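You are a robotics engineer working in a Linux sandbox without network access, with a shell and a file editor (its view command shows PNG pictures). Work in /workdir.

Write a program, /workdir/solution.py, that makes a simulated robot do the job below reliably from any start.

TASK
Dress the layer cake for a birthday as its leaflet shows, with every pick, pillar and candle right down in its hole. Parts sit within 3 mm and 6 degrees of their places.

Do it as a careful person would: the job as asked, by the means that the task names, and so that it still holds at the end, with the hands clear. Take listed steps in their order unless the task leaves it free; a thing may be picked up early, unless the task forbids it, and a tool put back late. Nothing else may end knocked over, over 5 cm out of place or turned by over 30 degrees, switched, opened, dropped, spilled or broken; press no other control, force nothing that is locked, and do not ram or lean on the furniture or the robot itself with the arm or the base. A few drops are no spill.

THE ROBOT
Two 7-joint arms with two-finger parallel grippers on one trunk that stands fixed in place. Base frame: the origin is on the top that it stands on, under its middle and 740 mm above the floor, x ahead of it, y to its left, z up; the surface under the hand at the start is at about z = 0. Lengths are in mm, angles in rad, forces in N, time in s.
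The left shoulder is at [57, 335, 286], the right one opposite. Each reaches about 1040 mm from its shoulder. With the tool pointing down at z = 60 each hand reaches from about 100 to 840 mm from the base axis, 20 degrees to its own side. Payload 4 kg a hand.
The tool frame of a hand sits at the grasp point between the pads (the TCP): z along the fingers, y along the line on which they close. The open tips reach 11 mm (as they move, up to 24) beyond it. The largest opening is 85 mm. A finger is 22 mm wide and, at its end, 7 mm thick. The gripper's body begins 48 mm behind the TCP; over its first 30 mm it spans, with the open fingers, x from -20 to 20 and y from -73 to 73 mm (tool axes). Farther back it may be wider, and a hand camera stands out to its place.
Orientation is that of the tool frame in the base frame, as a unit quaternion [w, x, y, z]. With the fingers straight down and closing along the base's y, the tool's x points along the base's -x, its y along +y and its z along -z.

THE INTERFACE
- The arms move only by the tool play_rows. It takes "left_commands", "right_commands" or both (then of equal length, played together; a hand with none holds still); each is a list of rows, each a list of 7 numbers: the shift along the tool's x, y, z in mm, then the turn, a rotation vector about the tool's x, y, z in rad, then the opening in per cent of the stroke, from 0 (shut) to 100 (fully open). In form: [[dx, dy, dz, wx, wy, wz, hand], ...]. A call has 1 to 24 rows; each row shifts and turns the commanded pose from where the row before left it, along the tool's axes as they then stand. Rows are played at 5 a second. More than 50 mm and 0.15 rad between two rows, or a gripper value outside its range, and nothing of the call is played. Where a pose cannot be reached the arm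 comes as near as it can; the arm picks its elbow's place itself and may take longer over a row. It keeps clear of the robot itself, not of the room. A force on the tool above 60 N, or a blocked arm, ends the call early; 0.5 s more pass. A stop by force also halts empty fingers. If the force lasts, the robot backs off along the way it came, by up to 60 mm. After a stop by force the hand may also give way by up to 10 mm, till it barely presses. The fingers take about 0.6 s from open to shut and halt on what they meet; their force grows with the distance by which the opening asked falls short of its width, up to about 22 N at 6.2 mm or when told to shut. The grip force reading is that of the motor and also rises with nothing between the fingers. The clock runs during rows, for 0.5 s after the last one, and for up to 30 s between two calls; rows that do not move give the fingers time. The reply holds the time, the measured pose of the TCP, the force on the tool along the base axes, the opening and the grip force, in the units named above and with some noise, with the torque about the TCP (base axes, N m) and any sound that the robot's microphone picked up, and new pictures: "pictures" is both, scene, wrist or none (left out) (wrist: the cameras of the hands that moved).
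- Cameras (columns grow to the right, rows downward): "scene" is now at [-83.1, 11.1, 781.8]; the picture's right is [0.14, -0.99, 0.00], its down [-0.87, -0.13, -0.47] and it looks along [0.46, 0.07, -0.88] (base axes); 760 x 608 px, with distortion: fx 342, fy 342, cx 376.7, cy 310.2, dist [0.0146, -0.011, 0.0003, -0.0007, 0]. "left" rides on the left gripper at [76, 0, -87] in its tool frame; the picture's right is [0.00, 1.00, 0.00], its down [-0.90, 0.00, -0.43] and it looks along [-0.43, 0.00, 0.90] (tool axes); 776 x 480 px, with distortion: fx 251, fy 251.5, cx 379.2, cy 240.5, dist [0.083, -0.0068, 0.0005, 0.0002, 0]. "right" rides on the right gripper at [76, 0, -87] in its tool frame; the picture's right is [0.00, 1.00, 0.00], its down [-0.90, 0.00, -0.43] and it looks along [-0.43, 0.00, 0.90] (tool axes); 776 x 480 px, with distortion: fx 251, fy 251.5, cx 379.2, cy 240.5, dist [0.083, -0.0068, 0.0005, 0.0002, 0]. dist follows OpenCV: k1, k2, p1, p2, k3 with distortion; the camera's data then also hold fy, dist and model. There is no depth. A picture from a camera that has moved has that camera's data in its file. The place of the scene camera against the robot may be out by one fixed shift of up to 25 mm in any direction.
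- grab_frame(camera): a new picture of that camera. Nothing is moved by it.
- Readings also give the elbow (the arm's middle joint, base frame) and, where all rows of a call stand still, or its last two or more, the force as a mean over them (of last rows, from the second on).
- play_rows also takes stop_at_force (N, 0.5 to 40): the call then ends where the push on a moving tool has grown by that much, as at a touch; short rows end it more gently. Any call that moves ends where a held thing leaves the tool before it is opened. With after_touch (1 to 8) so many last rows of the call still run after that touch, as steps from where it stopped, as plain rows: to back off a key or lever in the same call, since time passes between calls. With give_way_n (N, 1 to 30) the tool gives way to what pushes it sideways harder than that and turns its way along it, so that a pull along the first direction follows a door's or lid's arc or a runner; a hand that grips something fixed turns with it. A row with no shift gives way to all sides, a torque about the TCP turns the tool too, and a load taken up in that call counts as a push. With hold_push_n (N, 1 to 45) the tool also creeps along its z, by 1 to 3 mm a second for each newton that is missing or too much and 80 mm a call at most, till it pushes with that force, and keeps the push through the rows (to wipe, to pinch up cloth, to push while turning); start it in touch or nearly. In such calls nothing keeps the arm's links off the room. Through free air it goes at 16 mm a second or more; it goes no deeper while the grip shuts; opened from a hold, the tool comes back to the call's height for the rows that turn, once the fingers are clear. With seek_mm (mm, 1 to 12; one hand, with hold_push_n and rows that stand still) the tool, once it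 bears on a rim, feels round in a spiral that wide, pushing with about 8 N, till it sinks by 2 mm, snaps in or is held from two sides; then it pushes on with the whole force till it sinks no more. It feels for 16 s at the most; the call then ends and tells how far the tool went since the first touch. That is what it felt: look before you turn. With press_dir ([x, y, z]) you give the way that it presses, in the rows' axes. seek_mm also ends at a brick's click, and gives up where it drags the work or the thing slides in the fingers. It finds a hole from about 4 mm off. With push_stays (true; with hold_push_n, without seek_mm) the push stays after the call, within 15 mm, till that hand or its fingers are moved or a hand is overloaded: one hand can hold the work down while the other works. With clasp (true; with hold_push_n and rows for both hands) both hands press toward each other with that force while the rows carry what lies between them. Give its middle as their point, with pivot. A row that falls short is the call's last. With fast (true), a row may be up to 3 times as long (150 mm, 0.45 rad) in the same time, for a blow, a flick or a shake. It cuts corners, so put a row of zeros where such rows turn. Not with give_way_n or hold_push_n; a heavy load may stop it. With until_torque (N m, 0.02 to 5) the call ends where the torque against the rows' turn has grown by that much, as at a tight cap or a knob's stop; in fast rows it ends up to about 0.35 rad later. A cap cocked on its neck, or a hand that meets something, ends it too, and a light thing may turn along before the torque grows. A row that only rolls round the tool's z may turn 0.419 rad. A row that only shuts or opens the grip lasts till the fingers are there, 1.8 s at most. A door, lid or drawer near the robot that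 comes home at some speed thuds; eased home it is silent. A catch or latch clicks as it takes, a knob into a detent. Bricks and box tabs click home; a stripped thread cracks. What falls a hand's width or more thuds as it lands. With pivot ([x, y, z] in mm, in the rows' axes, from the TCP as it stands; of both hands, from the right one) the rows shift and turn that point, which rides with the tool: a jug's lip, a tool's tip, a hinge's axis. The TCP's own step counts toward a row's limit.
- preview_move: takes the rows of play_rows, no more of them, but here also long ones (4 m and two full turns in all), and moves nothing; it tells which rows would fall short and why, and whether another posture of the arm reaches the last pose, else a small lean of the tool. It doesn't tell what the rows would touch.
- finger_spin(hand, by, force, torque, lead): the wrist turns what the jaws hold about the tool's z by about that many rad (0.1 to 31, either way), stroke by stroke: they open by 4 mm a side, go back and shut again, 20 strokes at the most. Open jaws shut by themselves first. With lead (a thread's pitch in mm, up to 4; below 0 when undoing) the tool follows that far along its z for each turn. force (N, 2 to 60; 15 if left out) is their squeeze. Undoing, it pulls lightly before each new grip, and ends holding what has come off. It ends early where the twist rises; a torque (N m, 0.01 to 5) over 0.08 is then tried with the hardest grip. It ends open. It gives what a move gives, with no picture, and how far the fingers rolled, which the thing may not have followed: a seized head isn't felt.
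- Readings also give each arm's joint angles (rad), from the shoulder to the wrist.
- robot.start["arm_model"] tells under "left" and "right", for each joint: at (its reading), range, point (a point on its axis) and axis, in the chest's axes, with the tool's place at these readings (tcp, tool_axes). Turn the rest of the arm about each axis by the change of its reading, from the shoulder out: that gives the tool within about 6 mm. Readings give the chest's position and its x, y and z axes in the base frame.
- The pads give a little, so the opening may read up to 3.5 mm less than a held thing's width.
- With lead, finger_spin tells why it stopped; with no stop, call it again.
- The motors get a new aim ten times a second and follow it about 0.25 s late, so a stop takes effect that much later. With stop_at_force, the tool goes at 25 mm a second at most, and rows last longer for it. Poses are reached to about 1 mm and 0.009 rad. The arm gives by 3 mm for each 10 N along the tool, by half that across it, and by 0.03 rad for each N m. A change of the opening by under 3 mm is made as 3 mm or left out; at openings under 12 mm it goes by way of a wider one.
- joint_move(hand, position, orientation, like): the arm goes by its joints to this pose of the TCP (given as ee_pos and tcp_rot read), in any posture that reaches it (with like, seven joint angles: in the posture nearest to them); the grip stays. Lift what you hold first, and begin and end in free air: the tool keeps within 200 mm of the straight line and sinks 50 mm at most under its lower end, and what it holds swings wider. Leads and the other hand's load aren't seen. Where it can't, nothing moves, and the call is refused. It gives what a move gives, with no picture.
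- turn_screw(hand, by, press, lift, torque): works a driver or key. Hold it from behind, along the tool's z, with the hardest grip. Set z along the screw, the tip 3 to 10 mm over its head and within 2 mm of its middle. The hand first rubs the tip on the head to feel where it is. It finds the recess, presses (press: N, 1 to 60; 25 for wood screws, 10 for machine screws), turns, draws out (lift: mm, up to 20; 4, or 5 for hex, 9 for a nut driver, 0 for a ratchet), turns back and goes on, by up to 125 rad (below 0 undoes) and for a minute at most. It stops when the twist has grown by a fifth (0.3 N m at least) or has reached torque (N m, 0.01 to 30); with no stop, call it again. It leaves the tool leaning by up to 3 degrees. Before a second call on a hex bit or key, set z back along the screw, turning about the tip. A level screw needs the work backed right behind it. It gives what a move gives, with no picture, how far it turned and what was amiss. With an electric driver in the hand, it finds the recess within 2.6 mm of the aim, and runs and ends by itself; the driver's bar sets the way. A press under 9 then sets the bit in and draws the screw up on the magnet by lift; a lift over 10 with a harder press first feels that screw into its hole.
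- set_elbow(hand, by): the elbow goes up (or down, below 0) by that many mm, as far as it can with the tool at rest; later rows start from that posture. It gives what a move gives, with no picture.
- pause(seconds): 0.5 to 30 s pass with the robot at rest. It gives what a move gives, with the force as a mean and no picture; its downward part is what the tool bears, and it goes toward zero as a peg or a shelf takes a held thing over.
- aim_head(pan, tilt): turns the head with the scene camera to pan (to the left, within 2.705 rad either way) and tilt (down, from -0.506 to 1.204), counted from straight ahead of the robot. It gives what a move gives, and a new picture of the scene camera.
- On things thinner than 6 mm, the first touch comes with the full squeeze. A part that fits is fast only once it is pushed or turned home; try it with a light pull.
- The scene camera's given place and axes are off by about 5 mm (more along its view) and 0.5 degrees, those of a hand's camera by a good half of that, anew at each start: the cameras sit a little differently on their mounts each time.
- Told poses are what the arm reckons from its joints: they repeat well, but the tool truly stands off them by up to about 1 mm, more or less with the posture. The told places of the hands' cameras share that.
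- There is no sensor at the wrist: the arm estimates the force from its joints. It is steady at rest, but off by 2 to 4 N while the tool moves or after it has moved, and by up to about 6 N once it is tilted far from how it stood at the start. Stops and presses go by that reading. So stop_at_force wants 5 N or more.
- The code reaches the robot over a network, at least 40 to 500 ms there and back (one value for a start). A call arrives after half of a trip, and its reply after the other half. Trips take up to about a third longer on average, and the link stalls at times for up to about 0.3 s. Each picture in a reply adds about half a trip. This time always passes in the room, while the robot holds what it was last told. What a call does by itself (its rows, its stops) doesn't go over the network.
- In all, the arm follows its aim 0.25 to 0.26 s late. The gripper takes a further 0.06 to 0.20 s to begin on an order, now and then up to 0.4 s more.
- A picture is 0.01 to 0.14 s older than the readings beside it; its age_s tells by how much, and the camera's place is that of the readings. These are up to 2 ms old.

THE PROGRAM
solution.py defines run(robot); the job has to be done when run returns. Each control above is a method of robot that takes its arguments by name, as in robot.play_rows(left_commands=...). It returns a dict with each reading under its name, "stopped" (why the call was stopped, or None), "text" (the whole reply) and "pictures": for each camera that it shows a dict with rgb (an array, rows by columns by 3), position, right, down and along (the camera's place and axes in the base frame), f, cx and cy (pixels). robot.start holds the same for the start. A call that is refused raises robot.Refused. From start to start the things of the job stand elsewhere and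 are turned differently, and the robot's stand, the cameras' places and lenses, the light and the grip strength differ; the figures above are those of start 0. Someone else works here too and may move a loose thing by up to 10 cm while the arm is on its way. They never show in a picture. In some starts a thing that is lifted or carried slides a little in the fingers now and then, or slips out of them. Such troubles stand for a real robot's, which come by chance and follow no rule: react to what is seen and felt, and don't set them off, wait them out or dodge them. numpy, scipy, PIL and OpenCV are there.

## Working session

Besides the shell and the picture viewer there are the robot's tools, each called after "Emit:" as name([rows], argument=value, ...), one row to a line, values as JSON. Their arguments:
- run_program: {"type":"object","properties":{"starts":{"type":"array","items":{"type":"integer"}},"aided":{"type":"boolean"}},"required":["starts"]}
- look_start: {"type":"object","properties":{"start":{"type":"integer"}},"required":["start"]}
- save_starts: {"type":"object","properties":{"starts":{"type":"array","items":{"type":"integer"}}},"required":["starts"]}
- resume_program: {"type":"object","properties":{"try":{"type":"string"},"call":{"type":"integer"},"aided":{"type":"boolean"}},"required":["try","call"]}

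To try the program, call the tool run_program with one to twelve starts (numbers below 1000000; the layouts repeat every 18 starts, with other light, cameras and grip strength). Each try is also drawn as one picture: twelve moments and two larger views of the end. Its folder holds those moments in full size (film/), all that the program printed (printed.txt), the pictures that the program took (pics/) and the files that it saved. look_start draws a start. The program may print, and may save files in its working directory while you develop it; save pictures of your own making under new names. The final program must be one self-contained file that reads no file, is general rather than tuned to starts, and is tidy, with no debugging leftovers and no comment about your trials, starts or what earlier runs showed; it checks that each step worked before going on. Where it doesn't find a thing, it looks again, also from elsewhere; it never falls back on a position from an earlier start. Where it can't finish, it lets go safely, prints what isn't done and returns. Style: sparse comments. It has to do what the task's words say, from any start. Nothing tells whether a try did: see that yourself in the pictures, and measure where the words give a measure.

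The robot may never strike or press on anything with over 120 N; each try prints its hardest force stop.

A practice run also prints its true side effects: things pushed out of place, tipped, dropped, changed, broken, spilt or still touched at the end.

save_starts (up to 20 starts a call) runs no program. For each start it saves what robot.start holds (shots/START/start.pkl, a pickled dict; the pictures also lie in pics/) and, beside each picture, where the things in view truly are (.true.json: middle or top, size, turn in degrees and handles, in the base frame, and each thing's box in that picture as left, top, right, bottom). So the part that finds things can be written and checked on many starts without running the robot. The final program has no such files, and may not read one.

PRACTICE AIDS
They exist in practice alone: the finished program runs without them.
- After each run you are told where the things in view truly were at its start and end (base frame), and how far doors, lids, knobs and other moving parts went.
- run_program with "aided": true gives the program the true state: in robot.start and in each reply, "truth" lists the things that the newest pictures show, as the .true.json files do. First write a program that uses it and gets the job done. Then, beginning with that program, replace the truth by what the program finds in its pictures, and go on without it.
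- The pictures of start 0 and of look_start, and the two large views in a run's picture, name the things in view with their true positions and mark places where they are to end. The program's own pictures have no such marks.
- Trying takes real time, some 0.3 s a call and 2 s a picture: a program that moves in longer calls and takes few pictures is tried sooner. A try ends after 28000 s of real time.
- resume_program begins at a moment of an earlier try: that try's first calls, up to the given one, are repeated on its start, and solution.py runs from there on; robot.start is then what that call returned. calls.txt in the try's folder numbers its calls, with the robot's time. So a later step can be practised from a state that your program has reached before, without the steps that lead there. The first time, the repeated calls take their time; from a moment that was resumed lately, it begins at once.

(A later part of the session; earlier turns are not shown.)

```bash
cd /workdir && cat src/g_survey.py
```

```text
# ---------------------------------------------------------------- knowing the table

COUNTS = {PLATE: 1, BIG_RACK: 1, SMALL_RACK: 1, HEXAGON: 3, HIVE: 1, BEE: 6, PILLAR: 3, HOLDER: 3, CANDLE: 3}
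RACK_SEATS = {PILLAR: (BIG_RACK, grid((-52, 52), (-55, 0, 55), 7)),
              CANDLE: (SMALL_RACK, grid((-24, 24), (-50, 0, 50), 6))}
SURFACES = {CAKE: CAKE_TOP, PLATE: PLATE_TOP, BIG_RACK: 42, SMALL_RACK: 28}
SURE = 0.65
# A sign of a thing: its colour at some place and, once that is judged, the merit of its best pose.
Lead = collections.namedtuple("Lead", "kind place strength merit pose level")


class Survey:
    def __init__(self, robot):
        self.robot = robot
        self.things = [Thing(TRUNK, np.eye(4)), Thing(HEAD, np.eye(4))]
        self.arms = [Arm(robot, name, self.things) for name in ("left", "right")]
        self.arms[0].other, self.arms[1].other = self.arms[::-1]
        self.cameras = {name: Camera(name) for name in ("scene", "left", "right")}
        self.views = [View(camera, robot.start["pictures"][name], self.arms) for name, camera in self.cameras.items()]
        self.cake = self.leaflet = self.table = self.last_seen = None
        self.refuted = []

    def all(self, kind):
        return [thing for thing in self.things if thing.kind is kind]

    def around(self, *but):
        """The things that may hide others."""
        return [thing for thing in self.things if thing.kind is not HEAD and thing not in but]

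    def add(self, kind, pose):
        self.things.append(Thing(kind, pose))
        return self.things[-1]

    def snap(self, *arms):
        reply = arms[0].call("play_rows", pictures="wrist", **{arm.name + "_commands": [arm.stay()] for arm in arms})
        views = [View(self.cameras[arm.name], reply["pictures"][arm.name], self.arms) for arm in arms]
        record(self, views, reply)  #dev
        return views

    def overview(self):
        reply = self.robot.grab_frame(camera="scene")
        view = View(self.cameras["scene"], reply["pictures"]["scene"], self.arms)
        record(self, [view], reply)  #dev
        return view

    def clear_sight(self):
        """Gets the hands out of the scene camera's sight of the cake."""
        ends = [(-80, 0, 780), self.cake.centre + 250 * Z]
        for arm in self.arms:
            arm.make_way(np.vstack([balls_along(self.cake.centre, end, 110, 12) for end in ends]))

    def aim_camera(self, points, far, slant, arms=None, apart=(), but=(), roll=None):
        """Brings a free hand's camera to aim at the first point and show as many as may be of the others.

        It looks from about slant degrees off the vertical, and from elsewhere than the views in apart."""
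        busy = [arm.bulk(arm.q) for arm in self.arms if arm.held]
        target = points[0]
        lean, bearing, reach = combos(rad(np.arange(4, 75, 13)), rad(np.arange(0, 360, 30)), far * np.array([1, 1.2, 1.45]))
        back = heading(bearing) * np.sin(lean)[:, None] + Z * np.cos(lean)[:, None]
        eyes = target + back * reach[:, None]
        rays = unit(eyes[:, None] - points)[:, :, None] * np.geomspace(4, 200, 18)[:, None]
        probes = points[:, None] + rays
        seen = (distance(probes, self.around(*but), far=3.0) > 1).all(-1)
        for balls in busy:
            seen &= ball_gap(np.insert(probes, 3, 0, -1), balls) > 0
        cost = 1.5 * np.abs(lean - rad(slant)) + 3 * (reach / far - 1) + 3 * ~seen[:, 0]
        if busy:
            # White spikes show best against the cake.
            cost += 3 * (distance(points[:, None] - rays, [t for t in self.things if t.placed]).min(-1) > 0).mean(-1)
        for view in apart:
            cost += 4 * np.maximum((1.0 if busy else 0.6) - norm(back - unit(view.eye - target)), 0)
        rolls = rad(np.arange(0, 360, 30))
        cameras = frame(eyes[:, None], -back[:, None], heading(rolls)) @ turn("x", -0.36)
        x, y, z = np.moveaxis(apply(inv(cameras), points), -1, 0)
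        cost = cost[:, None] + 5 - 5 * ((np.abs(x) < 1.1 * z) & (np.abs(y + 0.35 * z) < 0.45 * z) & seen[:, None]).mean(-1)
        if roll is not None:
            cost = cost + 2 * np.abs(wrap(rolls - roll))
        order = np.argsort(cost.ravel())[:1500]
        poses, cost = (cameras @ inv(CAMERA_IN_HAND)).reshape(-1, 4, 4)[order], cost.ravel()[order]
        options = []
        for arm in arms or [arm for arm in self.arms if not arm.held]:
            hand = arm.hand(poses)[:, ::3]
            free = (height(hand) > TRAVEL_HEIGHT - 10) & (room(hand, arm.obstacles()) > 20)
            for balls in busy:
                free[free] = ball_gap(hand[free], np.vstack([balls[::2] + [0, 0, up, 0] for up in (-50, 0, 50, 100)])) > 30
            totals = cost[free] + 0.6 * arm.awkwardness(poses[free])
            options += [(total, arm, pose) for total, pose in zip(totals, poses[free]) if total < 25]
        failed = []
        for _, arm, pose in sorted(options, key=lambda option: option[0]):
            if len(failed) < 50 and sum(other is arm and norm(place - pose[:3, 3]) < 70 for other, place in failed) < 3:
                if arm.try_travel(pose[None], bool(busy)):
                    return arm
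                failed.append((arm, pose[:3, 3]))
        raise NoWay("there is no place to look from")

    def look(self, points, far=200, slant=20, **options):
        return self.snap(self.aim_camera(points, far, slant, **options))[0]

    def find_cake(self, view):
        """The cake's pose as one view from above tells it, the height included."""
        things = [thing for thing in self.around() if thing.kind in (TRUNK, LEAFLET)]
        poses = upright(*combos(np.arange(100, 650, 10.0), np.arange(-450, 450, 10.0), 0, 0))
        pose = poses[Evidence([view], things).vote(CAKE.dots[:2], poses).argmax()]
        doubt = np.array([20, 20, 20, 0.002, 0.002, 0.3])
        pose = fit(CAKE_SHAPE, pose, [view], things, doubt, spans=(12, 8, 6, 4, 3))[0]
        fits = [fit(CAKE, pose @ turn("z", yaw), [view], things, doubt / 4) for yaw in rad(np.arange(0, 120, 5.0))]
        return max(fits, key=lambda found: found[1] + len(rings_in(view, found[0], [])) / 9 * (found[1] > 0.45))[0]

    def find_leaflet(self, views):
        things = self.around(self.leaflet)
        yaw, ahead, aside = combos(rad(np.arange(-84, 85, 4.0)), np.arange(120, 420, 10.0), np.arange(-300, 301, 12.0))
        poses = shift(self.cake.pose[:3, 3]) @ turn("z", yaw) @ shift(stack(ahead, aside, 0))
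        pose = poses[Evidence(views, things).vote(LEAFLET.dots, poses, 3).argmax()]
        return fit(LEAFLET, pose, views, things, standing(20), exact=0, spans=(16, 12, 8, 6, 4, 3))[0]

    def find_table(self, views):
        """The work place: the table's grey top from its near, right corner to the wall and the next place."""
        fixed = [self.things[0], self.leaflet]
        reach = Floor(0, lambda cells: (distance(cells + 12 * Z, fixed) > -6) & (norm(cells) < 850))
        grey = Evidence(views, self.around()).share("table", 0, reach) > 0.6
        patches, _ = ndimage.label(ndimage.binary_opening(grey, iterations=4))
        wide = (patches > 0) & (np.bincount(patches.ravel())[patches] > 4000)
        axes = turn("z", yaw_of(self.leaflet.pose))
        corner = axes @ shift(np.percentile(apply(inv(axes), reach.points[wide[reach.inside]]), 0.5, axis=0))
        note("  table", corner[:3, 3], (inv(corner) @ self.cake.pose)[:3, 3])  #dev
        self.add(NEXT_PLACE, corner)
        work_place = [Thing(WORK_PLACE, corner)]
        return Floor(0, lambda cells: reach.inside & (distance(cells, work_place) < 0))

    def calibrate_hand(self, arm):
        views = []
        for far, slant, roll in ((220, 5, 0), (160, 30, 45), (170, 30, 90), (160, 17, 135), (170, 30, 180)):
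            top = apply(self.cake.pose, np.vstack([CAKE_TOP * Z, BEE_HOLES]))
            views.append(self.look(top, far, slant, arms=[arm], apart=views, roll=rad(90 + roll * arm.side)))
            if len(views) == 1:
                steps = np.arange(-30, 31, 2.0)
                poses = self.cake.pose @ shift(grid(steps, steps, 0))
                pose = poses[Evidence(views, []).vote(CAKE.dots[:2], poses).argmax()]
                self.cake.pose = fit(CAKE_SHAPE, pose, views, [], standing(8, 0.001), spans=(8, 6, 4, 3))[0]
        cake = max(self.cake.pose @ turn("z", rad([0, 60])), key=lambda pose: sum(len(rings_in(view, pose, [])) for view in views))
        doubt = np.r_[loose(4, 0.007), 20, 20, 0.3, 0.002, 0.002, 0.2]
        cake = calibrate(self.cameras[arm.name], views, cake, [], doubt)
        self.cake.pose = upright(cake[0, 3], cake[1, 3], 0, yaw_of(cake))
        self.cameras[arm.name].doubt = 1.0
        self.views += views

    def get_bearings(self):
        """Finds the cake, the leaflet and the table, and calibrates all cameras on the cake's holes."""
        def shift_camera(by):
            scene.camera.mount = shift(by @ scene.told[:3, :3]) @ scene.camera.mount

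        scene = self.overview()
        self.things[2:], self.views = [], [scene]
        first = self.find_cake(scene)
        shift_camera(-first[2, 3] * Z)
        first[2, 3] = 0
        self.cake = self.add(CAKE, first)
        self.cake.placed = True
        self.leaflet = self.add(LEAFLET, self.find_leaflet([scene]) @ shift(-15 * X))
        for arm in self.arms:
            self.calibrate_hand(arm)
        shift_camera(self.cake.pose[:3, 3] - first[:3, 3])
        calibrate(scene.camera, [scene], self.cake.pose, [], np.r_[loose(25, 0.006), loose(0.01, 1e-4)])
        scene.camera.doubt = 4.0
        self.clear_sight()
        self.views.append(self.overview())
        if self.track_cake(self.views[-1]):
            raise Trouble("the cake was moved while it was measured")
        self.leaflet.pose = self.find_leaflet(self.views)
        self.table = self.find_table(self.views)

    def track_cake(self, view):
        """Follows the cake, with all that is on it, if a view shows that it was moved; tells whether so."""
        def judge(pose):
            self.cake.move_to(pose)
            pose, match, count = fit(CAKE, pose, [view], self.around(self.cake), standing(5))
            return pose, match * count / (count + 30)

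        old = self.cake.pose
        best = stayed = judge(old)
        if stayed[1] < 0.42:
            steps = np.arange(-120, 121, 5.0)
            poses = shift(grid(steps, steps, 0)) @ old
            pose = poses[Evidence([view], self.things[:1]).vote(CAKE.dots[:2], poses).argmax()]
            pose = fit(CAKE_SHAPE, pose, [view], self.things[:1], standing(10), spans=(8, 6, 4, 3))[0]
            best = max((judge(pose @ turn("z", yaw)) for yaw in rad(np.arange(-60, 60, 5.0))), key=lambda pair: pair[1])
        pose, match = best if best[1] > stayed[1] + 0.12 else stayed
        change = untwist(inv(old) @ pose)
        moved = match > 0.33 and norm(change[:3]) > 8
        note("  cake %.2f %.2f" % (stayed[1], best[1]), change[:3], np.degrees(change[5]).round(1), "MOVED" * int(moved))  #dev
        self.cake.move_to(pose if moved else old)
        return moved

    def best_views(self, point, views, most=3):
        things = [thing for thing in self.around() if norm(thing.centre - point) > 12]
        near = point + np.vstack([np.eye(3), -np.eye(3)]) * 6
        sharp = np.array([view.shows(near, things).mean() * view.scale(point) for view in views])
        return [views[i] for i in np.argsort(-sharp)[:most] if sharp[i] > 0]

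    def missing(self):
        return [kind for kind, count in COUNTS.items() if len(self.all(kind)) < count]

    def seated(self, kind):
        """The parts that may stand in their rack."""
        rack_kind, seats = RACK_SEATS[kind]
        for seat in [seat for stand in self.all(rack_kind) for seat in apply(stand.pose, seats)]:
            things = [thing for thing in self.around() if norm(thing.pose[:3, 3] - seat) > 10]
            views = self.best_views(seat + kind.centre, self.views)
            if views and len(things) == len(self.around()):
                pose, match, count = fit(kind, shift(seat), views, things, standing(3, 0.01))
                vote = np.mean([agreement(kind, pose, view, things)[0] for view in views])
                yield Lead(kind, seat + kind.centre + 20 * Z, vote, (match + vote) / 2 * count / (count + 15), pose, None)

    def resting(self, kind, support, fresh):
        """The things that may rest on a support, or else on the table; those in the fresh views are judged."""
        floor, things = self.table, self.rivals(kind)
        if support:
            floor = Floor(support.pose[2, 3] + SURFACES[support.kind], lambda cells: distance(cells - Z, [support]) < 6 * (kind is BEE))
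        evidence = Evidence(self.views, things, floor.level)
        colour, radius, spot, _, rests = SPOTTING[kind]
        level = floor.level + (spot if rests[0][0] == 0 else min(radius, 9))
        found = []
        for place, strength in evidence.spots(colour, radius, level, floor)[:2 * COUNTS[kind] + 5]:
            sharp = evidence.sharpness(place + ring(0, radius / 2, 6)).mean(1)
            merit, pose = 0, None
            if sharp[-fresh:].max() > min(0.75, 9 / radius) and distance(place, found) > 1:
                merit, pose = identify(kind, place, floor.level, evidence, things)
                if merit > 0 and norm(floor.points[:, :2] - Thing(kind, pose).centre[:2]).min() > 4:
                    merit = 0
                found += [Thing(kind, pose)] * int(merit > 0.55)
            yield Lead(kind, place, strength * (0.3 if sharp.max() > 1 else 1), merit, pose, floor.level)

    def rivals(self, kind):
        """The things whose room a new one can't have; a holder gives way, as it may be a pillar's end."""
        return [thing for thing in self.around() if kind is not PILLAR or thing.kind is not HOLDER]

    def clashes(self, thing):
        others = [other for other in self.rivals(thing.kind) if other is not thing]
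        inside = distance(apply(thing.pose, thing.kind.balls[:, :3]), [t for t in others if t.kind not in SURFACES]) < -1
        return distance(np.array([thing.centre, thing.spot]), others).max() < 2 or inside.mean() > 0.25

    def find(self, anywhere, fresh):
        """Adds the unknown things that the last, fresh views show; returns the leads that want a closer look."""
        open_leads = []
        for tier in ((PLATE, BIG_RACK), (SMALL_RACK, HEXAGON, HIVE), (BEE,), (PILLAR,), (HOLDER, CANDLE)):
            leads = []
            for kind in [kind for kind in tier if kind in self.missing()]:
                supports = [thing for thing in self.things if anywhere and kind in STEMS and thing.kind in SURFACES]
                leads += [lead for support in [None] + supports for lead in self.resting(kind, support, fresh)]
                leads += self.seated(kind) if kind in RACK_SEATS else []
            for lead in sorted(leads, key=lambda lead: -lead.merit):
                thing = Thing(lead.kind, lead.pose)
                doubts = sum(lead.kind is kind and norm(lead.place - place) < 25 for kind, place in self.refuted)
                if lead.merit > 0.2: note("  cand", lead.kind.name, round(lead.merit, 2), thing.centre.round(), lead.pose[2, 2].round(2))  #dev
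                if lead.merit > 0.36 + 0.15 * doubts and lead.kind in self.missing() and not self.clashes(thing):
                    thing.level, thing.merit = lead.level, lead.merit
                    thing.views = self.best_views(thing.centre, self.views)
                    self.things.append(thing)
            open_leads += leads
            self.things[:] = [t for t in self.things if t.kind is not HOLDER or t.placed or not self.clashes(t)]
        return [lead for lead in open_leads
                if lead.kind in self.missing() and lead.strength > 0 and distance(lead.place, self.around()) > 0]

    def explore(self, leads, tried):
        """Looks at the most promising place: one with a lead, or one that no view shows well."""
        points = self.table.points[::7] + 8 * Z
        points = points[distance(points, self.around()) > 5]
        weight = 1e-4 + np.exp(-(Evidence(self.views, self.around()).sharpness(points).max(0) / 0.45) ** 2)
        if self.last_seen is not None:
            weight *= 0.05 + 2 / (1 + (norm(points[:, :2] - self.last_seen[:2]) / 130) ** 3)
        points = np.vstack([points] + [lead.place for lead in leads])
        weight = np.append(weight, [600 * (lead.strength + lead.merit) ** 2 + 3000 * ramp(lead.merit, 0.22, 0.3) for lead in leads])
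        known = np.array([thing.centre for thing in self.things if thing.kind in COUNTS or thing is self.cake])
        weight /= (1 + (norm(points[:, None] - known).min(1) / 220) ** 4) * (1 + (norm(points) / 620) ** 8)
        for place in tried:
            weight *= 0.15 + 0.85 * ramp(norm(points - place), 20, 80)
        points = points[self.arms[0].random.choice(len(points), 300, p=weight / weight.sum())]
        apart = norm(points[:, None] - points)
        best = ((apart < 130).sum(1) + (apart < 10).sum(1)).argmax()
        tried.append(points[best])
        earlier = [view for view in self.views[-6:] if view.scale(points[best]) > 0.9]
        note("  explore", points[best].round(), [kind.name for kind in self.missing()])  #dev
        return self.look(np.vstack([points[best], points[apart[best] < 200][:40]]), 200, 10, apart=earlier)

    def search(self, kinds, looks, anywhere):
        """Looks round till all things of some kinds are known; tells whether they are."""
        tried, fresh = [], len(self.views)
        while True:
            leads = self.find(anywhere, fresh)
            if not set(kinds) & set(self.missing()) or len(tried) >= looks:
                return not set(kinds) & set(self.missing())
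            with contextlib.suppress(NoWay):
                view = self.explore(leads, tried)
                scene = self.overview()
                if self.track_cake(scene):
                    self.views = []
                self.review(view)
                self.views += [scene, view] if len(tried) % 4 == 0 or not self.views else [view]
            fresh = 1

    def forget(self, thing, place):
        """Gives up a thing that may now be near some place, and the pictures that show where it was."""
        self.things.remove(thing)
        self.last_seen, self.views = place, []

    def lose(self, thing):
        note("  lost", thing.kind.name, thing.centre)  #dev
        self.refuted.append((thing.kind, thing.centre))
        self.forget(thing, thing.centre)

    def has_outline(self, thing, view):
        """Whether a view shows a thing's outline, as it does also in the shade."""
        return fit(thing.kind, thing.pose, [view], self.around(thing), standing(2))[1] > 0.55

    def review(self, view, *but):
        """Forgets the loose things that a view shows to be gone."""
        for thing in self.around(*but):
            if thing.kind in COUNTS and not thing.placed and view.scale(thing.centre) > 0.7:
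                vote, shown = agreement(thing.kind, thing.pose, view, self.around(thing))
                if shown > 0.7 and vote < -0.8 + 0.6 * (thing.kind is HOLDER) and not self.has_outline(thing, view):
                    self.lose(thing)
                elif shown > 0.5 and thing.merit < SURE and not self.reconsider(thing, view):
                    self.things.remove(thing)

    def reconsider(self, thing, view):
        """Tries all the ways in which a part may lie, with one more view; tells whether it is there."""
        if thing.level is None or thing.kind not in STEMS:
            return True
        things = self.around(thing)
        unmoved = agreement(thing.kind, thing.pose, view, things)[0] > -0.3 or self.has_outline(thing, view)
        views = [view] + [other for other in thing.views if unmoved and other is not view][:3]
        merit, pose = identify(thing.kind, thing.spot, thing.level, Evidence(views, things, thing.level), things, [thing.pose])
        note("  anew", thing.kind.name, thing.centre.round(), "%.2f -> %.2f" % (thing.merit, merit), change(thing.pose, pose, thing.kind) if merit else "")  #dev
        if merit > 0.28:
            thing.pose, thing.merit, thing.views = pose, merit, self.best_views(thing.spot, views)
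        return merit > 0.28

    def refit(self, thing, views, doubt=4.0):
        """Fits a thing to fresh views; tells whether they bear it out."""
        kind, things = thing.kind, self.around(thing)
        doubt = standing(doubt, 0.004 if thing.placed else 0.3)
        pose, match, count = fit(kind, thing.pose, views, things, doubt)
        vote, shown = max((agreement(kind, pose, view, things) for view in views), key=lambda pair: pair[1])
        note("  refit", kind.name, "match %.2f n %d vote %.2f shown %.2f" % (match, count, vote, shown), change(thing.pose, pose, kind))  #dev
        if count < 20:
            return vote > -0.3 or match > 0.55
        unmoved = norm(Thing(kind, pose).centre - thing.centre) < 5
        familiar = unmoved and match > 0.5 and any(view.scale(thing.centre) > 0.9 for view in thing.views)
        thing.merit = max((match + vote) / 2, familiar * (thing.merit - 0.03))
        if match < 0.3 or thing.merit < 0.2 and not thing.placed:
            return False
        thing.views = views + thing.views[:2] if unmoved and not thing.placed else views
        thing.move_to(fit(kind, pose, thing.views, things, doubt, spans=(2, 1.2, 0.8))[0])
        return True

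    def fit_grip(self, arm, views):
        """How a part sits in the hand, also after it has slid there, and how well the views bear that out."""
        kind, things = arm.held.kind, self.around(arm.held)
        grip = squared(kind, arm.grip, arm.width)
        pads = frame((finger_reach(arm.width) - 6) * Z, grip[:3, 2], np.cross(Y, grip[:3, 2]))
        carriers = [view.tools[arm.name] @ pads for view in views]
        doubt = np.array([2, 0.5, 2, 0.03, 0.08, 0.005 if has_flats(kind, arm.width) else 0.1])
        rolls = (0, -0.12, 0.12, -0.24, 0.24, -0.36, 0.36) if is_askew(kind, arm.width) else (0,)
        across, along, pitch, roll = combos((0, -5, 5), (0, -5, 5, -10), (0, -0.25, 0.25), rolls)
        oddness = (across != 0) * 1 + (along != 0) + (pitch != 0) + (roll != 0)
        slides = shift(stack(across, 0, along)) @ turn("y", pitch) @ turn("x", roll)
        found = (0, grip, 0)
        for i in np.argsort(oddness)[:36]:
            if found[0] > 0.68 - 0.05 * oddness[i]:
                break
            pose, match, count = fit(SQUEEZED_HEXAGON if kind is HEXAGON else kind, slides[i] @ inv(pads) @ grip,
                                     views, things, doubt, carriers, len(views))
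            if not i: first = match  #dev
            found = max(found, (match * count / (count + 5) - 0.03 * oddness[i], pads @ pose, count), key=lambda one: one[0])
        note("  grip", kind.name, "match %.2f (%.2f) n %d" % (found[0], first, found[2]), change(grip, found[1], kind), "w %.1f" % arm.width)  #dev
        return found[1], found[0]
```

```bash
cd /workdir && cat src/f_plan.py; cat src/c_things.py
```

```text
# ---------------------------------------------------------------- choosing grips

# How far above its lower end the finger tips hold a part from the top, and its width there.
TOP_GRIP = {BEE: (33, 16), HOLDER: (21.5, 15), PILLAR: (70, 22), CANDLE: (31, 8),
            HIVE: (5, 32), HEXAGON: (14, 50), PLATE: (40, 12)}
# The stretches of the axis by which a lying part can be taken, and its width there.
STEMS = {BEE: [(4, 26, 4)], HOLDER: [(4, 18, 4), (21, 30, 15)], PILLAR: [(7, 35, 12), (42, 79, 16)],
         CANDLE: [(1, 48, 8)], HIVE: [(2, 22, 32)]}
# How far each part goes into what bears it.
DEPTH = {BEE: 26, PILLAR: 35, PLATE: 9.5, HEXAGON: 4.5, HIVE: 14, HOLDER: 18, CANDLE: 12}
# How much wider than a part the fingers open.
PLAY = 9
CAMERA_IN_HAND = frame(np.array([76.4, 0, -86.7]), (-0.4305, 0, 0.9025), Y)


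def has_flats(kind, width):
    """Whether pads that are so far apart lie on faces of a part, and so set its turn about its axis."""
    return kind is HEXAGON or kind is BEE and width > 12


def is_askew(kind, width):
    """Whether the pads bear on the edges of a bee's body."""
    return kind is BEE and width > TOP_GRIP[BEE][1] + 0.3


def squared(kind, grip, width):
    """A part's pose in the hand as flat pads leave it: midway between them, with its axis along them."""
    level = (finger_reach(width) * Z - 6 * Z - grip[:3, 3]) @ grip[:3, 2]
    held, axis = apply(grip, level * Z[None])[0] * [1, 0, 1], grip[:3, 2] * [1, 0, 1]
    return frame(held, axis, np.cross(Y, axis) if has_flats(kind, width) else grip[:3, 0]) @ shift(-level * Z)


def top_grips(kind, tilts=(0,)):
    """Poses of the tool in the part's frame, and how poor each hold is."""
    level, width = TOP_GRIP[kind]
    count = kind.symmetry if kind in (BEE, HEXAGON) else 24
    roll, tilt = combos(np.arange(count) * 2 * np.pi / count, rad(tilts))
    inset = 4 + 8 * np.abs(np.sin(tilt))
    return (turn("z", roll) @ shift(Z * (level + inset + 3 * np.abs(tilt))[:, None]) @ turn("y", np.pi + tilt)
            @ shift(Z * (inset - finger_reach(width))[:, None])), 5 * np.abs(tilt)


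def side_grips(thing, low, high, width):
    """Poses of the tool across a stretch of a part's stem, no lower than the table allows, and how poor each hold is."""
    pitches = rad(np.arange(-60, 91, 7.5)) - wrap(np.arcsin(thing.pose[2, 2].clip(-1, 1)), rad(7.5))
    roll, pitch, level, depth = combos(rad(np.arange(-180, 180, 7.5)), pitches, np.linspace(low - 6, high, 20), (4, 7, 10, 13))
    poses = (frame(thing.pose[:3, 3], thing.pose[:3, 2], Z + 1e-3 * X) @ turn("z", roll) @ shift(level[:, None] * Z)
             @ turn("y", pitch - np.pi / 2) @ shift((depth - finger_reach(width))[:, None] * Z))
    poses, pitch, level, depth = (values[poses[:, 2, 2] < -0.45] for values in (poses, pitch, level, depth))
    back = (height(place_balls(poses, hand_balls(width + PLAY)[:PAD_BALLS])) - 0.4).clip(max=0) / poses[:, 2, 2]
    poses, along = poses @ shift(-back[:, None] * Z), np.arange(low + 0.5, high) - level[:, None]
    across, behind = along * np.cos(pitch)[:, None], (depth - back)[:, None] - along * np.sin(pitch)[:, None]
    contact = (((np.abs(across) < 10) & (behind < 35)) * ramp(behind, 1, 7)).sum(1)
    cost = 14 / contact.clip(1) + 2 * (1 + poses[:, 2, 2]) + np.abs(poses[:, 2, 1])
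    keep = np.flatnonzero((contact > 3.5) & ((back < 3) | (depth == 4)))
    keep = keep[np.argsort(cost[keep] + 3 * np.random.default_rng(thing.failures).random(len(keep)))[:2500]]
    poses, cost = poses[keep], cost[keep]
    wider = [Thing(Kind("", [solid]), thing.pose) for solid in thing.kind.solids if solid.half[0] > width / 2 + 1]
    free = np.minimum(*(room(place_balls(poses, hand_balls(width + extra)), wider, 5.0) for extra in (0, PLAY)))
    poses, cost = poses[free > 1.2], (cost + 1.5 / free.clip(1))[free > 1.2]
    return np.concatenate([poses, poses @ turn("z", np.pi)]), np.tile(cost, 2)


def receiving_grips(kind, grip, width):
    """The top grips that one hand can take while the other holds the part with a grip of some width."""
    grips, giver = top_grips(kind)[0], place_balls(inv(grip), hand_balls(round(width)))
    for back, extra in ((0, 0), (0, 2 * PLAY), (15, 2 * PLAY)):
        grips = grips[ball_gap(place_balls(grips @ shift(-back * Z), hand_balls(TOP_GRIP[kind][1] + extra)), giver) > 1.5]
    return grips


def lane(poses, width, things):
    """The clearance of the hand on its way down to each of the poses, and in closing there; the tips may graze the table."""
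    opened = place_balls(poses, hand_balls(width + PLAY))
    gaps = [room(place_balls(poses, hand_balls(width)[:PAD_BALLS]), things, 15.0), 15 * height(opened)]
    return np.min(gaps + [room(opened + [0, 0, up, 0], things, 15.0) for up in (0, 25, 70)], 0)


def is_hidden(point, poses, things):
    """Whether things stand between a point and the camera of a hand at each of the poses."""
    eyes = (poses @ CAMERA_IN_HAND)[:, None, :3, 3]
    return distance(point + unit(eyes - point) * np.arange(15, 100, 8.0)[:, None], things).min(1) < 6


def rank(arms, thing, poses, costs, width):
    """The arms and grips that have room at a part, about the best first."""
    down = poses[:, 2, 2] < -0.45
    poses, costs = poses[down], costs[down]
    unseen = ramp(apply(inv(poses), thing.centre[None])[:, 0, 0], 0, -10)
    costs = costs + 0.6 * unseen + 0.3 * arms[0].random.random(len(poses))
    costs = costs + 0.5 * np.array([arm.awkwardness(poses) for arm in arms])
    order = np.argsort(costs.min(0))[:(costs.min(0) < 25).sum()]
    things, waiting = arms[0].obstacles(thing), []
    for first in range(0, len(order), 150):
        batch = order[first:first + 150]
        hidden = is_hidden(thing.centre, shift(35 * Z) @ poses[batch], things)
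        for i, gap, extra in zip(batch, lane(poses[batch], width, things), 0.5 * hidden):
            waiting += [(cost + extra + 6 / gap, i, arm.name) for cost, arm in zip(costs[:, i], arms) if gap > 1 and cost < 25]
        waiting.sort()
        bound = costs[:, batch[-1]].min() + 0.8 if first + 150 < len(order) else np.inf
        while waiting and waiting[0][0] < bound:
            _, i, name = waiting.pop(0)
            yield next(arm for arm in arms if arm.name == name), poses[i]


def pick_plans(arms, thing, seat, spared):
    """Arms, grips and widths for a part, and whether it can then be placed, handed over or only moved.

    The spared arm is to place it only if the other one can't."""
    def from_top(tilts):
        poses, costs = top_grips(kind, tilts)
        for arm, pose in rank(arms, thing, thing.pose @ poses, costs, TOP_GRIP[kind][1]):
            fits = arm is not spared and len(placings(arm, inv(pose) @ thing.pose, thing, seat))
            yield arm, pose, TOP_GRIP[kind][1], "place" if fits else "move"

    def from_side(group):
        for low, high, width in STEMS.get(kind, ()) if group else ():
            for arm, pose in itertools.islice(rank(group, thing, *side_grips(thing, low, high, width), width), 200):
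                fits = arm in givers and len(receiving_grips(kind, inv(pose) @ thing.pose, width))
                yield arm, pose, width, "hand over" if fits else "move"

    kind, makeshifts = thing.kind, []
    givers = [arm for arm in arms if len(placings(arm.other, inv(top_grips(kind)[0][0]), thing, seat))]
    if spared in givers:
        givers = [spared]
    else:
        spared = None
    for plan in itertools.chain(from_top([0, -15, 15, -30, 30]), from_side(givers), from_top([-45, 45, -60, 60])):
        if plan[-1] == "move":
            makeshifts.append(plan)
        else:
            yield plan
    yield from makeshifts
    yield from from_side([arm for arm in arms if arm not in givers])


def crampedness(spots, thing, things):
    """How poor some places on the table are for taking a part from."""
    gaps = distance(spots + 10 * Z, things, far=200.0) - thing.kind.radius
    stands = norm(np.abs(spots[:, :2]) - shoulder(1)[:2])
    return ramp(norm(spots), 420, 720) * 3 + 6 * (ramp(spots[:, 0], 240, -200) + ramp(stands, 260, 60) + ramp(gaps, 60, -20))


def pushes(thing, things, table):
    """The shifts, best first, that take a part over the table to where it has more room."""
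    bearing, far = combos(rad(np.arange(0, 360, 15)), (30, 55, 80, 110))
    shifts = heading(bearing) * far[:, None]
    gaps = room(place_balls(shift(np.linspace(0, 1, 10)[:, None, None] * shifts) @ thing.pose, thing.kind.balls), things)
    ends = thing.centre * [1, 1, 0] + shifts
    off_table = np.array([norm(table.points[::3] - end).min() for end in (ends + 30 * heading(bearing))])
    costs = crampedness(ends, thing, things) + far / 60 + (gaps[0].clip(max=1) - gaps.min(0)).clip(0) / 1.5
    return [shifts[i] for i in np.argsort(costs + np.random.default_rng(thing.failures).random(len(costs))) if off_table[i] < 15]


def push_plans(arms, thing, table):
    """The part, arms and ways on which shut fingers come down behind it, push it and leave."""
    things, hand = arms[0].obstacles(thing), hand_balls(0)
    bearing, lean, roll = combos(rad(np.arange(0, 360, 20)), rad([5, 20, 35, 48, 60]), rad(np.arange(0, 360, 30)))
    tools = turn("z", bearing) @ turn("y", np.pi + lean) @ turn("z", roll)
    pads = place_balls(tools, hand[:PAD_BALLS])
    low = pads[..., 2:3] < height(pads)[:, None, None] + 7
    foot = (pads[..., :3] * low).sum(1) / low.sum(1)
    tools = shift((thing.spot - foot) * [1, 1, 0] + (2.5 - height(pads))[:, None] * Z) @ tools
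    tools = tools[height(place_balls(tools, hand[PAD_BALLS:])) > 4]
    costs = np.array([arm.awkwardness(tools) for arm in arms])
    tools, costs = tools[costs.min(0) < 25], costs[:, costs.min(0) < 25]
    for aside, push in itertools.product((0, 9, -9), pushes(thing, things, table)[:40]):
        backs = np.arange(10, 80, 4.0)
        starts = shift(aside * np.cross(Z, unit(push)) - backs[:, None, None] * unit(push)) @ tools
        clear = room(place_balls(starts, hand[::2]), [thing], 6.0) > 4
        back, start = backs[clear.argmax(0)], starts[clear.argmax(0), np.arange(len(tools))]
        ways = shift(np.array([35 * Z, 0 * Z, push + 4 * unit(push), push + 35 * Z]))[:, None] @ start
        ways = np.concatenate([ways[:1] @ shift(-70 * Z), ways, ways[-1:] @ shift(-70 * Z)])
        gaps = room(place_balls(ways[:3], hand), [thing], 15.0).min(0) - 1
        for pose in [*ways, *(ways[1:] + ways[:-1]) / 2]:
            gaps[gaps > 1.5] = np.minimum(gaps[gaps > 1.5], room(place_balls(pose[gaps > 1.5], hand), things, 15.0))
        raking = (-tools[:, :3, 2] @ unit(push)).clip(0)
        totals = 0.5 * costs + back / 20 + 4 * raking ** 2 + 6 / gaps.clip(0.1) + 50 * ((gaps <= 1.5) | ~clear.any(0))
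        for a, i in zip(*np.unravel_index(np.argsort(totals, None)[:min(8, (totals < 25).sum())], totals.shape)):
            yield thing, arms[a], ways[:, i]


def placings(arm, grip, thing, seat):
    """The poses, best first, in which an arm that has this grip can hold a part on its seat."""
    count = thing.kind.symmetry or 24
    poses = seat @ turn("z", np.arange(count) * 2 * np.pi / count) @ inv(grip)
    things = arm.obstacles(thing)
    gaps = lane(poses, TOP_GRIP[thing.kind][1], things)
    hidden = is_hidden(seat[:3, 3] + DEPTH[thing.kind] * Z, poses, things)
    costs = arm.awkwardness(poses) + 8 / gaps.clip(0.1) + 2 * hidden
    return poses[np.argsort(costs)[:(costs < 30).sum()]]


def meetings(giver, taker, grips, cake):
    """Poses of both hands at which the taker can get the part from the giver, best first."""
    count = 8000
    parts = twist(np.c_[giver.random.uniform((200, -220, 170), (480, 220, 330), (count, 3)),
                        Rotation.random(count, giver.random).as_rotvec()])
    gives, takes = parts @ inv(giver.grip), parts @ grips[giver.random.integers(len(grips), size=count)]
    keep = ((gives[:, 2, 2] < 0.1) & (takes[:, 2, 2] < 0.1) & ((takes[:, 1, 2] - gives[:, 1, 2]) * giver.side > 0.8)
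            & (distance(parts[:, :3, 3], giver.obstacles(), far=80.0) > 70))
    parts, gives, takes = parts[keep], gives[keep], takes[keep]
    cost = (giver.awkwardness(gives) + taker.awkwardness(takes) + parts[:, 2, 3] / 200
            + ramp(norm(parts[:, :2, 3] - cake.pose[:2, 3]), 160, 110))
    return [(gives[i], takes[i]) for i in np.argsort(cost)[:60]]


# ---------------------------------------------------------------- the things

class Solid:
    """A box, or a cylinder about its z, that the hands must keep clear of."""

    def __init__(self, pose, half, is_round=False):
        self.pose, self.half, self.is_round = pose, np.array(half, float), is_round
        rim = (lathe((-half[2], half[0]), (half[2], half[0])) if is_round
               else grid(*[np.linspace(-size, size, int(np.clip(size / 25, 2, 9))) for size in half]))
        self.skin = apply(pose, rim)

    def distance(self, points, pose):
        pose = pose @ self.pose
        x, y, z = np.abs(pose[:3, :3].T @ (points - pose[:3, 3]).T)
        if self.is_round:
            x, y = np.sqrt(x * x + y * y), -1e3
        x, y, z = x - self.half[0], y - self.half[1], z - self.half[2]
        outside = np.sqrt(np.maximum(x, 0) ** 2 + np.maximum(y, 0) ** 2 + np.maximum(z, 0) ** 2)
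        return outside + np.minimum(np.maximum(np.maximum(x, y), z), 0)


def block(low, high, pose=np.eye(4)):
    return Solid(pose @ shift(np.add(low, high) / 2), np.subtract(high, low) / 2)


def rod(low, high, radius, pose=np.eye(4)):
    return Solid(pose @ shift(Z * (low + high) / 2), (radius, radius, (high - low) / 2), True)


def ring(z, radius, sides=24, centre=(0, 0, 0), phase=0.0):
    return heading(phase + np.arange(sides) * 2 * np.pi / sides) * radius + Z * z + centre


def lathe(*profile, sides=24):
    return np.vstack([ring(z, radius, sides) for z, radius in profile])


def corners(low, high):
    return stack(*combos(*zip(low, high)))


def grid(xs, ys, zs):
    return stack(*combos(xs, ys, zs))


class Kind:
    """A sort of thing, in its own frame.

    hulls are the convex pieces of its outline and marks are flat, anticlockwise outlines on it, each
    with its colour; dots are points with the colour that shows there and the weight of that."""

    def __init__(self, name, solids, hulls=(), marks=(), dots=(), symmetry=0):
        self.name, self.solids, self.hulls, self.marks, self.dots = name, solids, hulls, marks, dots
        self.symmetry = symmetry
        points = np.vstack([solid.skin for solid in solids])
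        self.bounds = block(points.min(0), points.max(0))
        self.centre, self.radius = self.bounds.pose[:3, 3], norm(self.bounds.half)
        skin = np.vstack([points for points, _ in hulls]) if hulls else points
        skin = skin[np.unique(np.round(skin / 6), axis=0, return_index=True)[1]]
        self.balls = np.c_[skin, np.ones(len(skin))]


def rack(x, y, z):
    edge = np.vstack([grid((-1, 1), np.linspace(-1, 1, 7), 0), grid(np.linspace(-1, 1, 7), (-1, 1), 0)])
    return Kind("rack", [block((-x, -y, 0), (x, y, z))], [(corners((-x, -y, 0), (x, y, z)), "tan")],
                dots=[(edge * [x - 5, y - 5, 0] + Z * level, "tan", 0.5) for level in (5, z)]
                + [(edge * [x + 12, y + 12, 0] + Z * z, "tan", -0.5)], symmetry=2)


CAKE_TOP, PLATE_TOP, HEX_TOP = 78.0, 13.5, 36.0
BEE_HOLES = ring(CAKE_TOP, 92, 6, phase=np.pi / 6)
PILLAR_HOLES = ring(CAKE_TOP, 46, 3)
CELLS = ring(PLATE_TOP, 42, 3)
CREAM = [(4.2, 7.5), (14, 18.7), (23.2, 27.8)]
BEE_BODY = shift(39 * Z) @ turn("y", np.pi / 2)
FACE = turn("y", rad(33.6))

CAKE = Kind("cake", [rod(0, CAKE_TOP, 110), rod(0, 4, 125)], [(lathe((4, 110), (CAKE_TOP, 110), sides=72), "tan")],
            [(ring(0, 6.4, centre=c), "white") for c in BEE_HOLES]
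            + [(ring(0, 10.4, centre=c), "white") for c in PILLAR_HOLES],
            [(lathe((CAKE_TOP, 20), (CAKE_TOP, 70), (CAKE_TOP, 104), (15, 104)), "tan", 1),
             (ring(CAKE_TOP, 122), "tan", -0.4), (np.vstack([PILLAR_HOLES, BEE_HOLES]), "tan", -0.4)], symmetry=3)
CAKE_SHAPE = Kind("cake", CAKE.solids, CAKE.hulls)
BEE = Kind("bee", [rod(0, 26, 2), rod(26, 32, 4.5), rod(-14, 14, 8, BEE_BODY), block((-5, -8, 45), (5, 8, 50))],
           [(lathe((0, 0.8), (4.5, 2), (26, 2)), "white"), (lathe((26, 4.5), (31, 4.5)), "white"),
            (apply(BEE_BODY, lathe(*[(14 * np.cos(a), 8 * np.sin(a) ** 0.6) for a in rad(np.arange(10, 171, 20))])), "bee"),
            (lathe((46, 7.5), (50, 7.5), sides=12), None)],
           dots=[(apply(BEE_BODY, lathe((-9, 4), (0, 5), (9, 4), sides=4)), "bee", 1),
                 (grid(0, 0, np.arange(3, 30, 2.5)), "white", 1)], symmetry=2)
STANDING_BEE_DOTS = [(grid((-8, 8), (-3, 3), 41), "golden", 1), (grid((-2, 2), (-4, 4), 48), "white", 1)]
HOLDER = Kind("holder", [rod(0, 18, 2), rod(18, 33, 8.3)],
              [(lathe((0, 0.8), (4, 2), (18, 2)), "white"), (lathe((18, 6.5), (21, 7.5), (30, 7.5)), "white"),
               (lathe((30, 7.5), (33, 9)), "white")], [(ring(33, 4.4), "dark")],
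              [(lathe((20.5, 5), (26, 5), (31, 6), sides=6), "white", 1.2), (grid(0, 0, np.arange(3, 18, 2)), "white", 0.8),
               (grid(0, 0, (-10, -6, 42, 46)), "white", -0.8)])
PILLAR = Kind("pillar", [rod(0, 35, 6), rod(35, 41, 11), rod(41, 81, 8), rod(81, 86, 11)],
              [(lathe((0, 3), (7, 6), (35, 6)), "white"), (lathe((35, 11), (39.5, 11), (42, 8)), "white"),
               (lathe((42, 8), (79, 8)), "white"), (lathe((79, 8), (83, 11), (86, 11)), "white")],
              [(ring(86, 4.7), "dark")],
              [(lathe((4, 1), (14, 3), (25, 3), (37.5, 8), (50, 5.5), (62, 5.5), (74, 5.5), (84, 8), sides=6), "white", 2)])
CANDLE = Kind("candle", [rod(0, 59, 4)], [(lathe((0, 3), (2, 4), (51, 4), (55.3, 1.4)), "blue")],
              dots=[(lathe(*[(z, 2) for z in range(2, 51, 6)], sides=3), "blue", 2)])
HIVE = Kind("hive", [rod(0, 34, 16)],
            [(lathe((0, 16), (10, 16), (17, 15.2), (24, 12.8), (29.3, 9.3), (32.7, 5), (34, 1)), "orange")],
            dots=[(lathe((3, 14), (17, 13.5), (29, 8), sides=8), "orange", 2)])
HEXAGON = Kind("hexagon cake", [block((-14.5, -25, 0), (14.5, 25, HEX_TOP), turn("z", a)) for a in rad([0, 60, 120])],
               [(lathe((0, 28.7), (34.8, 28.7), (HEX_TOP, 27.5), sides=6), "tan")],
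               [(ring(HEX_TOP, 2.6), "dark")] + [(apply(side, grid(24.85, (-14, 14), layer)[[0, 2, 3, 1]]), "white")
                                                 for side in turn("z", rad(np.arange(30, 360, 60))) for layer in CREAM],
               [(lathe((4, 25), (HEX_TOP, 25), sides=6), "tan", 1), (ring(HEX_TOP, 32, 6, phase=np.pi / 6), "tan", -0.5)],
               symmetry=6)
SQUEEZED_HEXAGON = Kind(HEXAGON.name, HEXAGON.solids, *[[(points * [1, 0.9, 1], *rest) for points, *rest in part]
                                                        for part in (HEXAGON.hulls, HEXAGON.marks, HEXAGON.dots)])
PLATE = Kind("plate", [rod(0, 18, 77), rod(18, 73, 6)],
             [(lathe((9.5, 77), (PLATE_TOP, 77), sides=60), "orange"), (lathe((PLATE_TOP, 6), (73, 6)), None)],
             [(ring(2.2, 31.2, 6, c), "line") for c in CELLS],
             [(lathe((PLATE_TOP, 72), (PLATE_TOP, 40)), "orange", 1), (ring(PLATE_TOP, 86), "orange", -0.5),
              (np.vstack([ring(2.2, 27, 6, c, np.pi / 6) for c in CELLS]), "line", 1)], symmetry=3)
BIG_RACK, SMALL_RACK = rack(70, 75, 42), rack(40, 70, 28)
WALL = [block((190, -3000, 0), (1000, 3000, 2000)), block((160, -3000, 110), (1000, 3000, 2000))]
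WORK_PLACE = Kind("work place", [block((12, 12, -10), (810, 1140, 10))])
NEXT_PLACE = Kind("next work place", [block((-400, 1230, 0), (900, 3000, 280))])
LEAFLET = Kind("leaflet", [block((0, -220, 0), (200, 220, 308), FACE), *WALL],
               [(apply(FACE, corners((0, -210, 0), (0, 210, 297))), "paper")],
               dots=[(apply(FACE, grid(0, (-195, -160, -30, 0, 30, 160, 195), (14, 50, 90))), "paper", 1),
                     (grid(-16, np.linspace(-200, 200, 9), 0), "table", 0.6),
                     (apply(FACE, grid(0, (-228, 228), (14, 50, 90))), "table", 0.6)], symmetry=1)
TRUNK = Kind("trunk", [rod(0, 45, 50), block((-92, -30, 40), (77, 30, 122)),
                       block((-32, -18, 0), (32, 18, 550), shift((-17, 0, 115)) @ turn("y", rad(-15)))]
             + [rod(*size, shift((60, 330 * side, 0))) for side in (-1, 1) for size in ((0, 240, 54), (240, 335, 72))])
HEAD = Kind("head", [block((-240, -110, 630), (-20, 110, 870))])


class Thing:
    """level is the height of what a loose thing rests on, and merit tells how sure its pose is."""

    def __init__(self, kind, pose):
        self.kind, self.pose = kind, pose
        self.placed, self.failures = False, 0
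        self.level, self.merit = None, 0
        self.views, self.riders = [], []

    @property
    def centre(self):
        return self.pose[:3, :3] @ self.kind.centre + self.pose[:3, 3]

    @property
    def spot(self):
        """The middle of the patch by which it is spotted."""
        return apply(self.pose, SPOTTING[self.kind][2] * Z[None])[0]

    def move_to(self, pose):
        """Takes the things that are mounted on it along."""
        for rider in self.riders:
            rider.move_to(pose @ inv(self.pose) @ rider.pose)
        self.pose = pose


def distance(points, things, radii=0.0, far=60.0):
    """How far balls are from the nearest of the things, up to far."""
    flat = points.reshape(-1, 3)
    radii = np.broadcast_to(radii, points.shape[:-1]).ravel()
    gaps, squares = np.full(len(flat), far), np.einsum("ij,ij->i", flat, flat)
    for thing in things:
        centre = thing.centre
        near = np.flatnonzero(squares - flat @ (2 * centre) + centre @ centre < (thing.kind.radius + far + radii) ** 2)
        if len(near):
            gap = np.min([solid.distance(flat[near], thing.pose) for solid in thing.kind.solids], 0)
            gaps[near] = np.minimum(gaps[near], gap - radii[near])
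    return gaps.reshape(points.shape[:-1])


def room(balls, things, far=60.0):
    return distance(balls[..., :3], things, balls[..., 3], far).min(-1)


def height(balls):
    return (balls[..., 2] - balls[..., 3]).min(-1)
```

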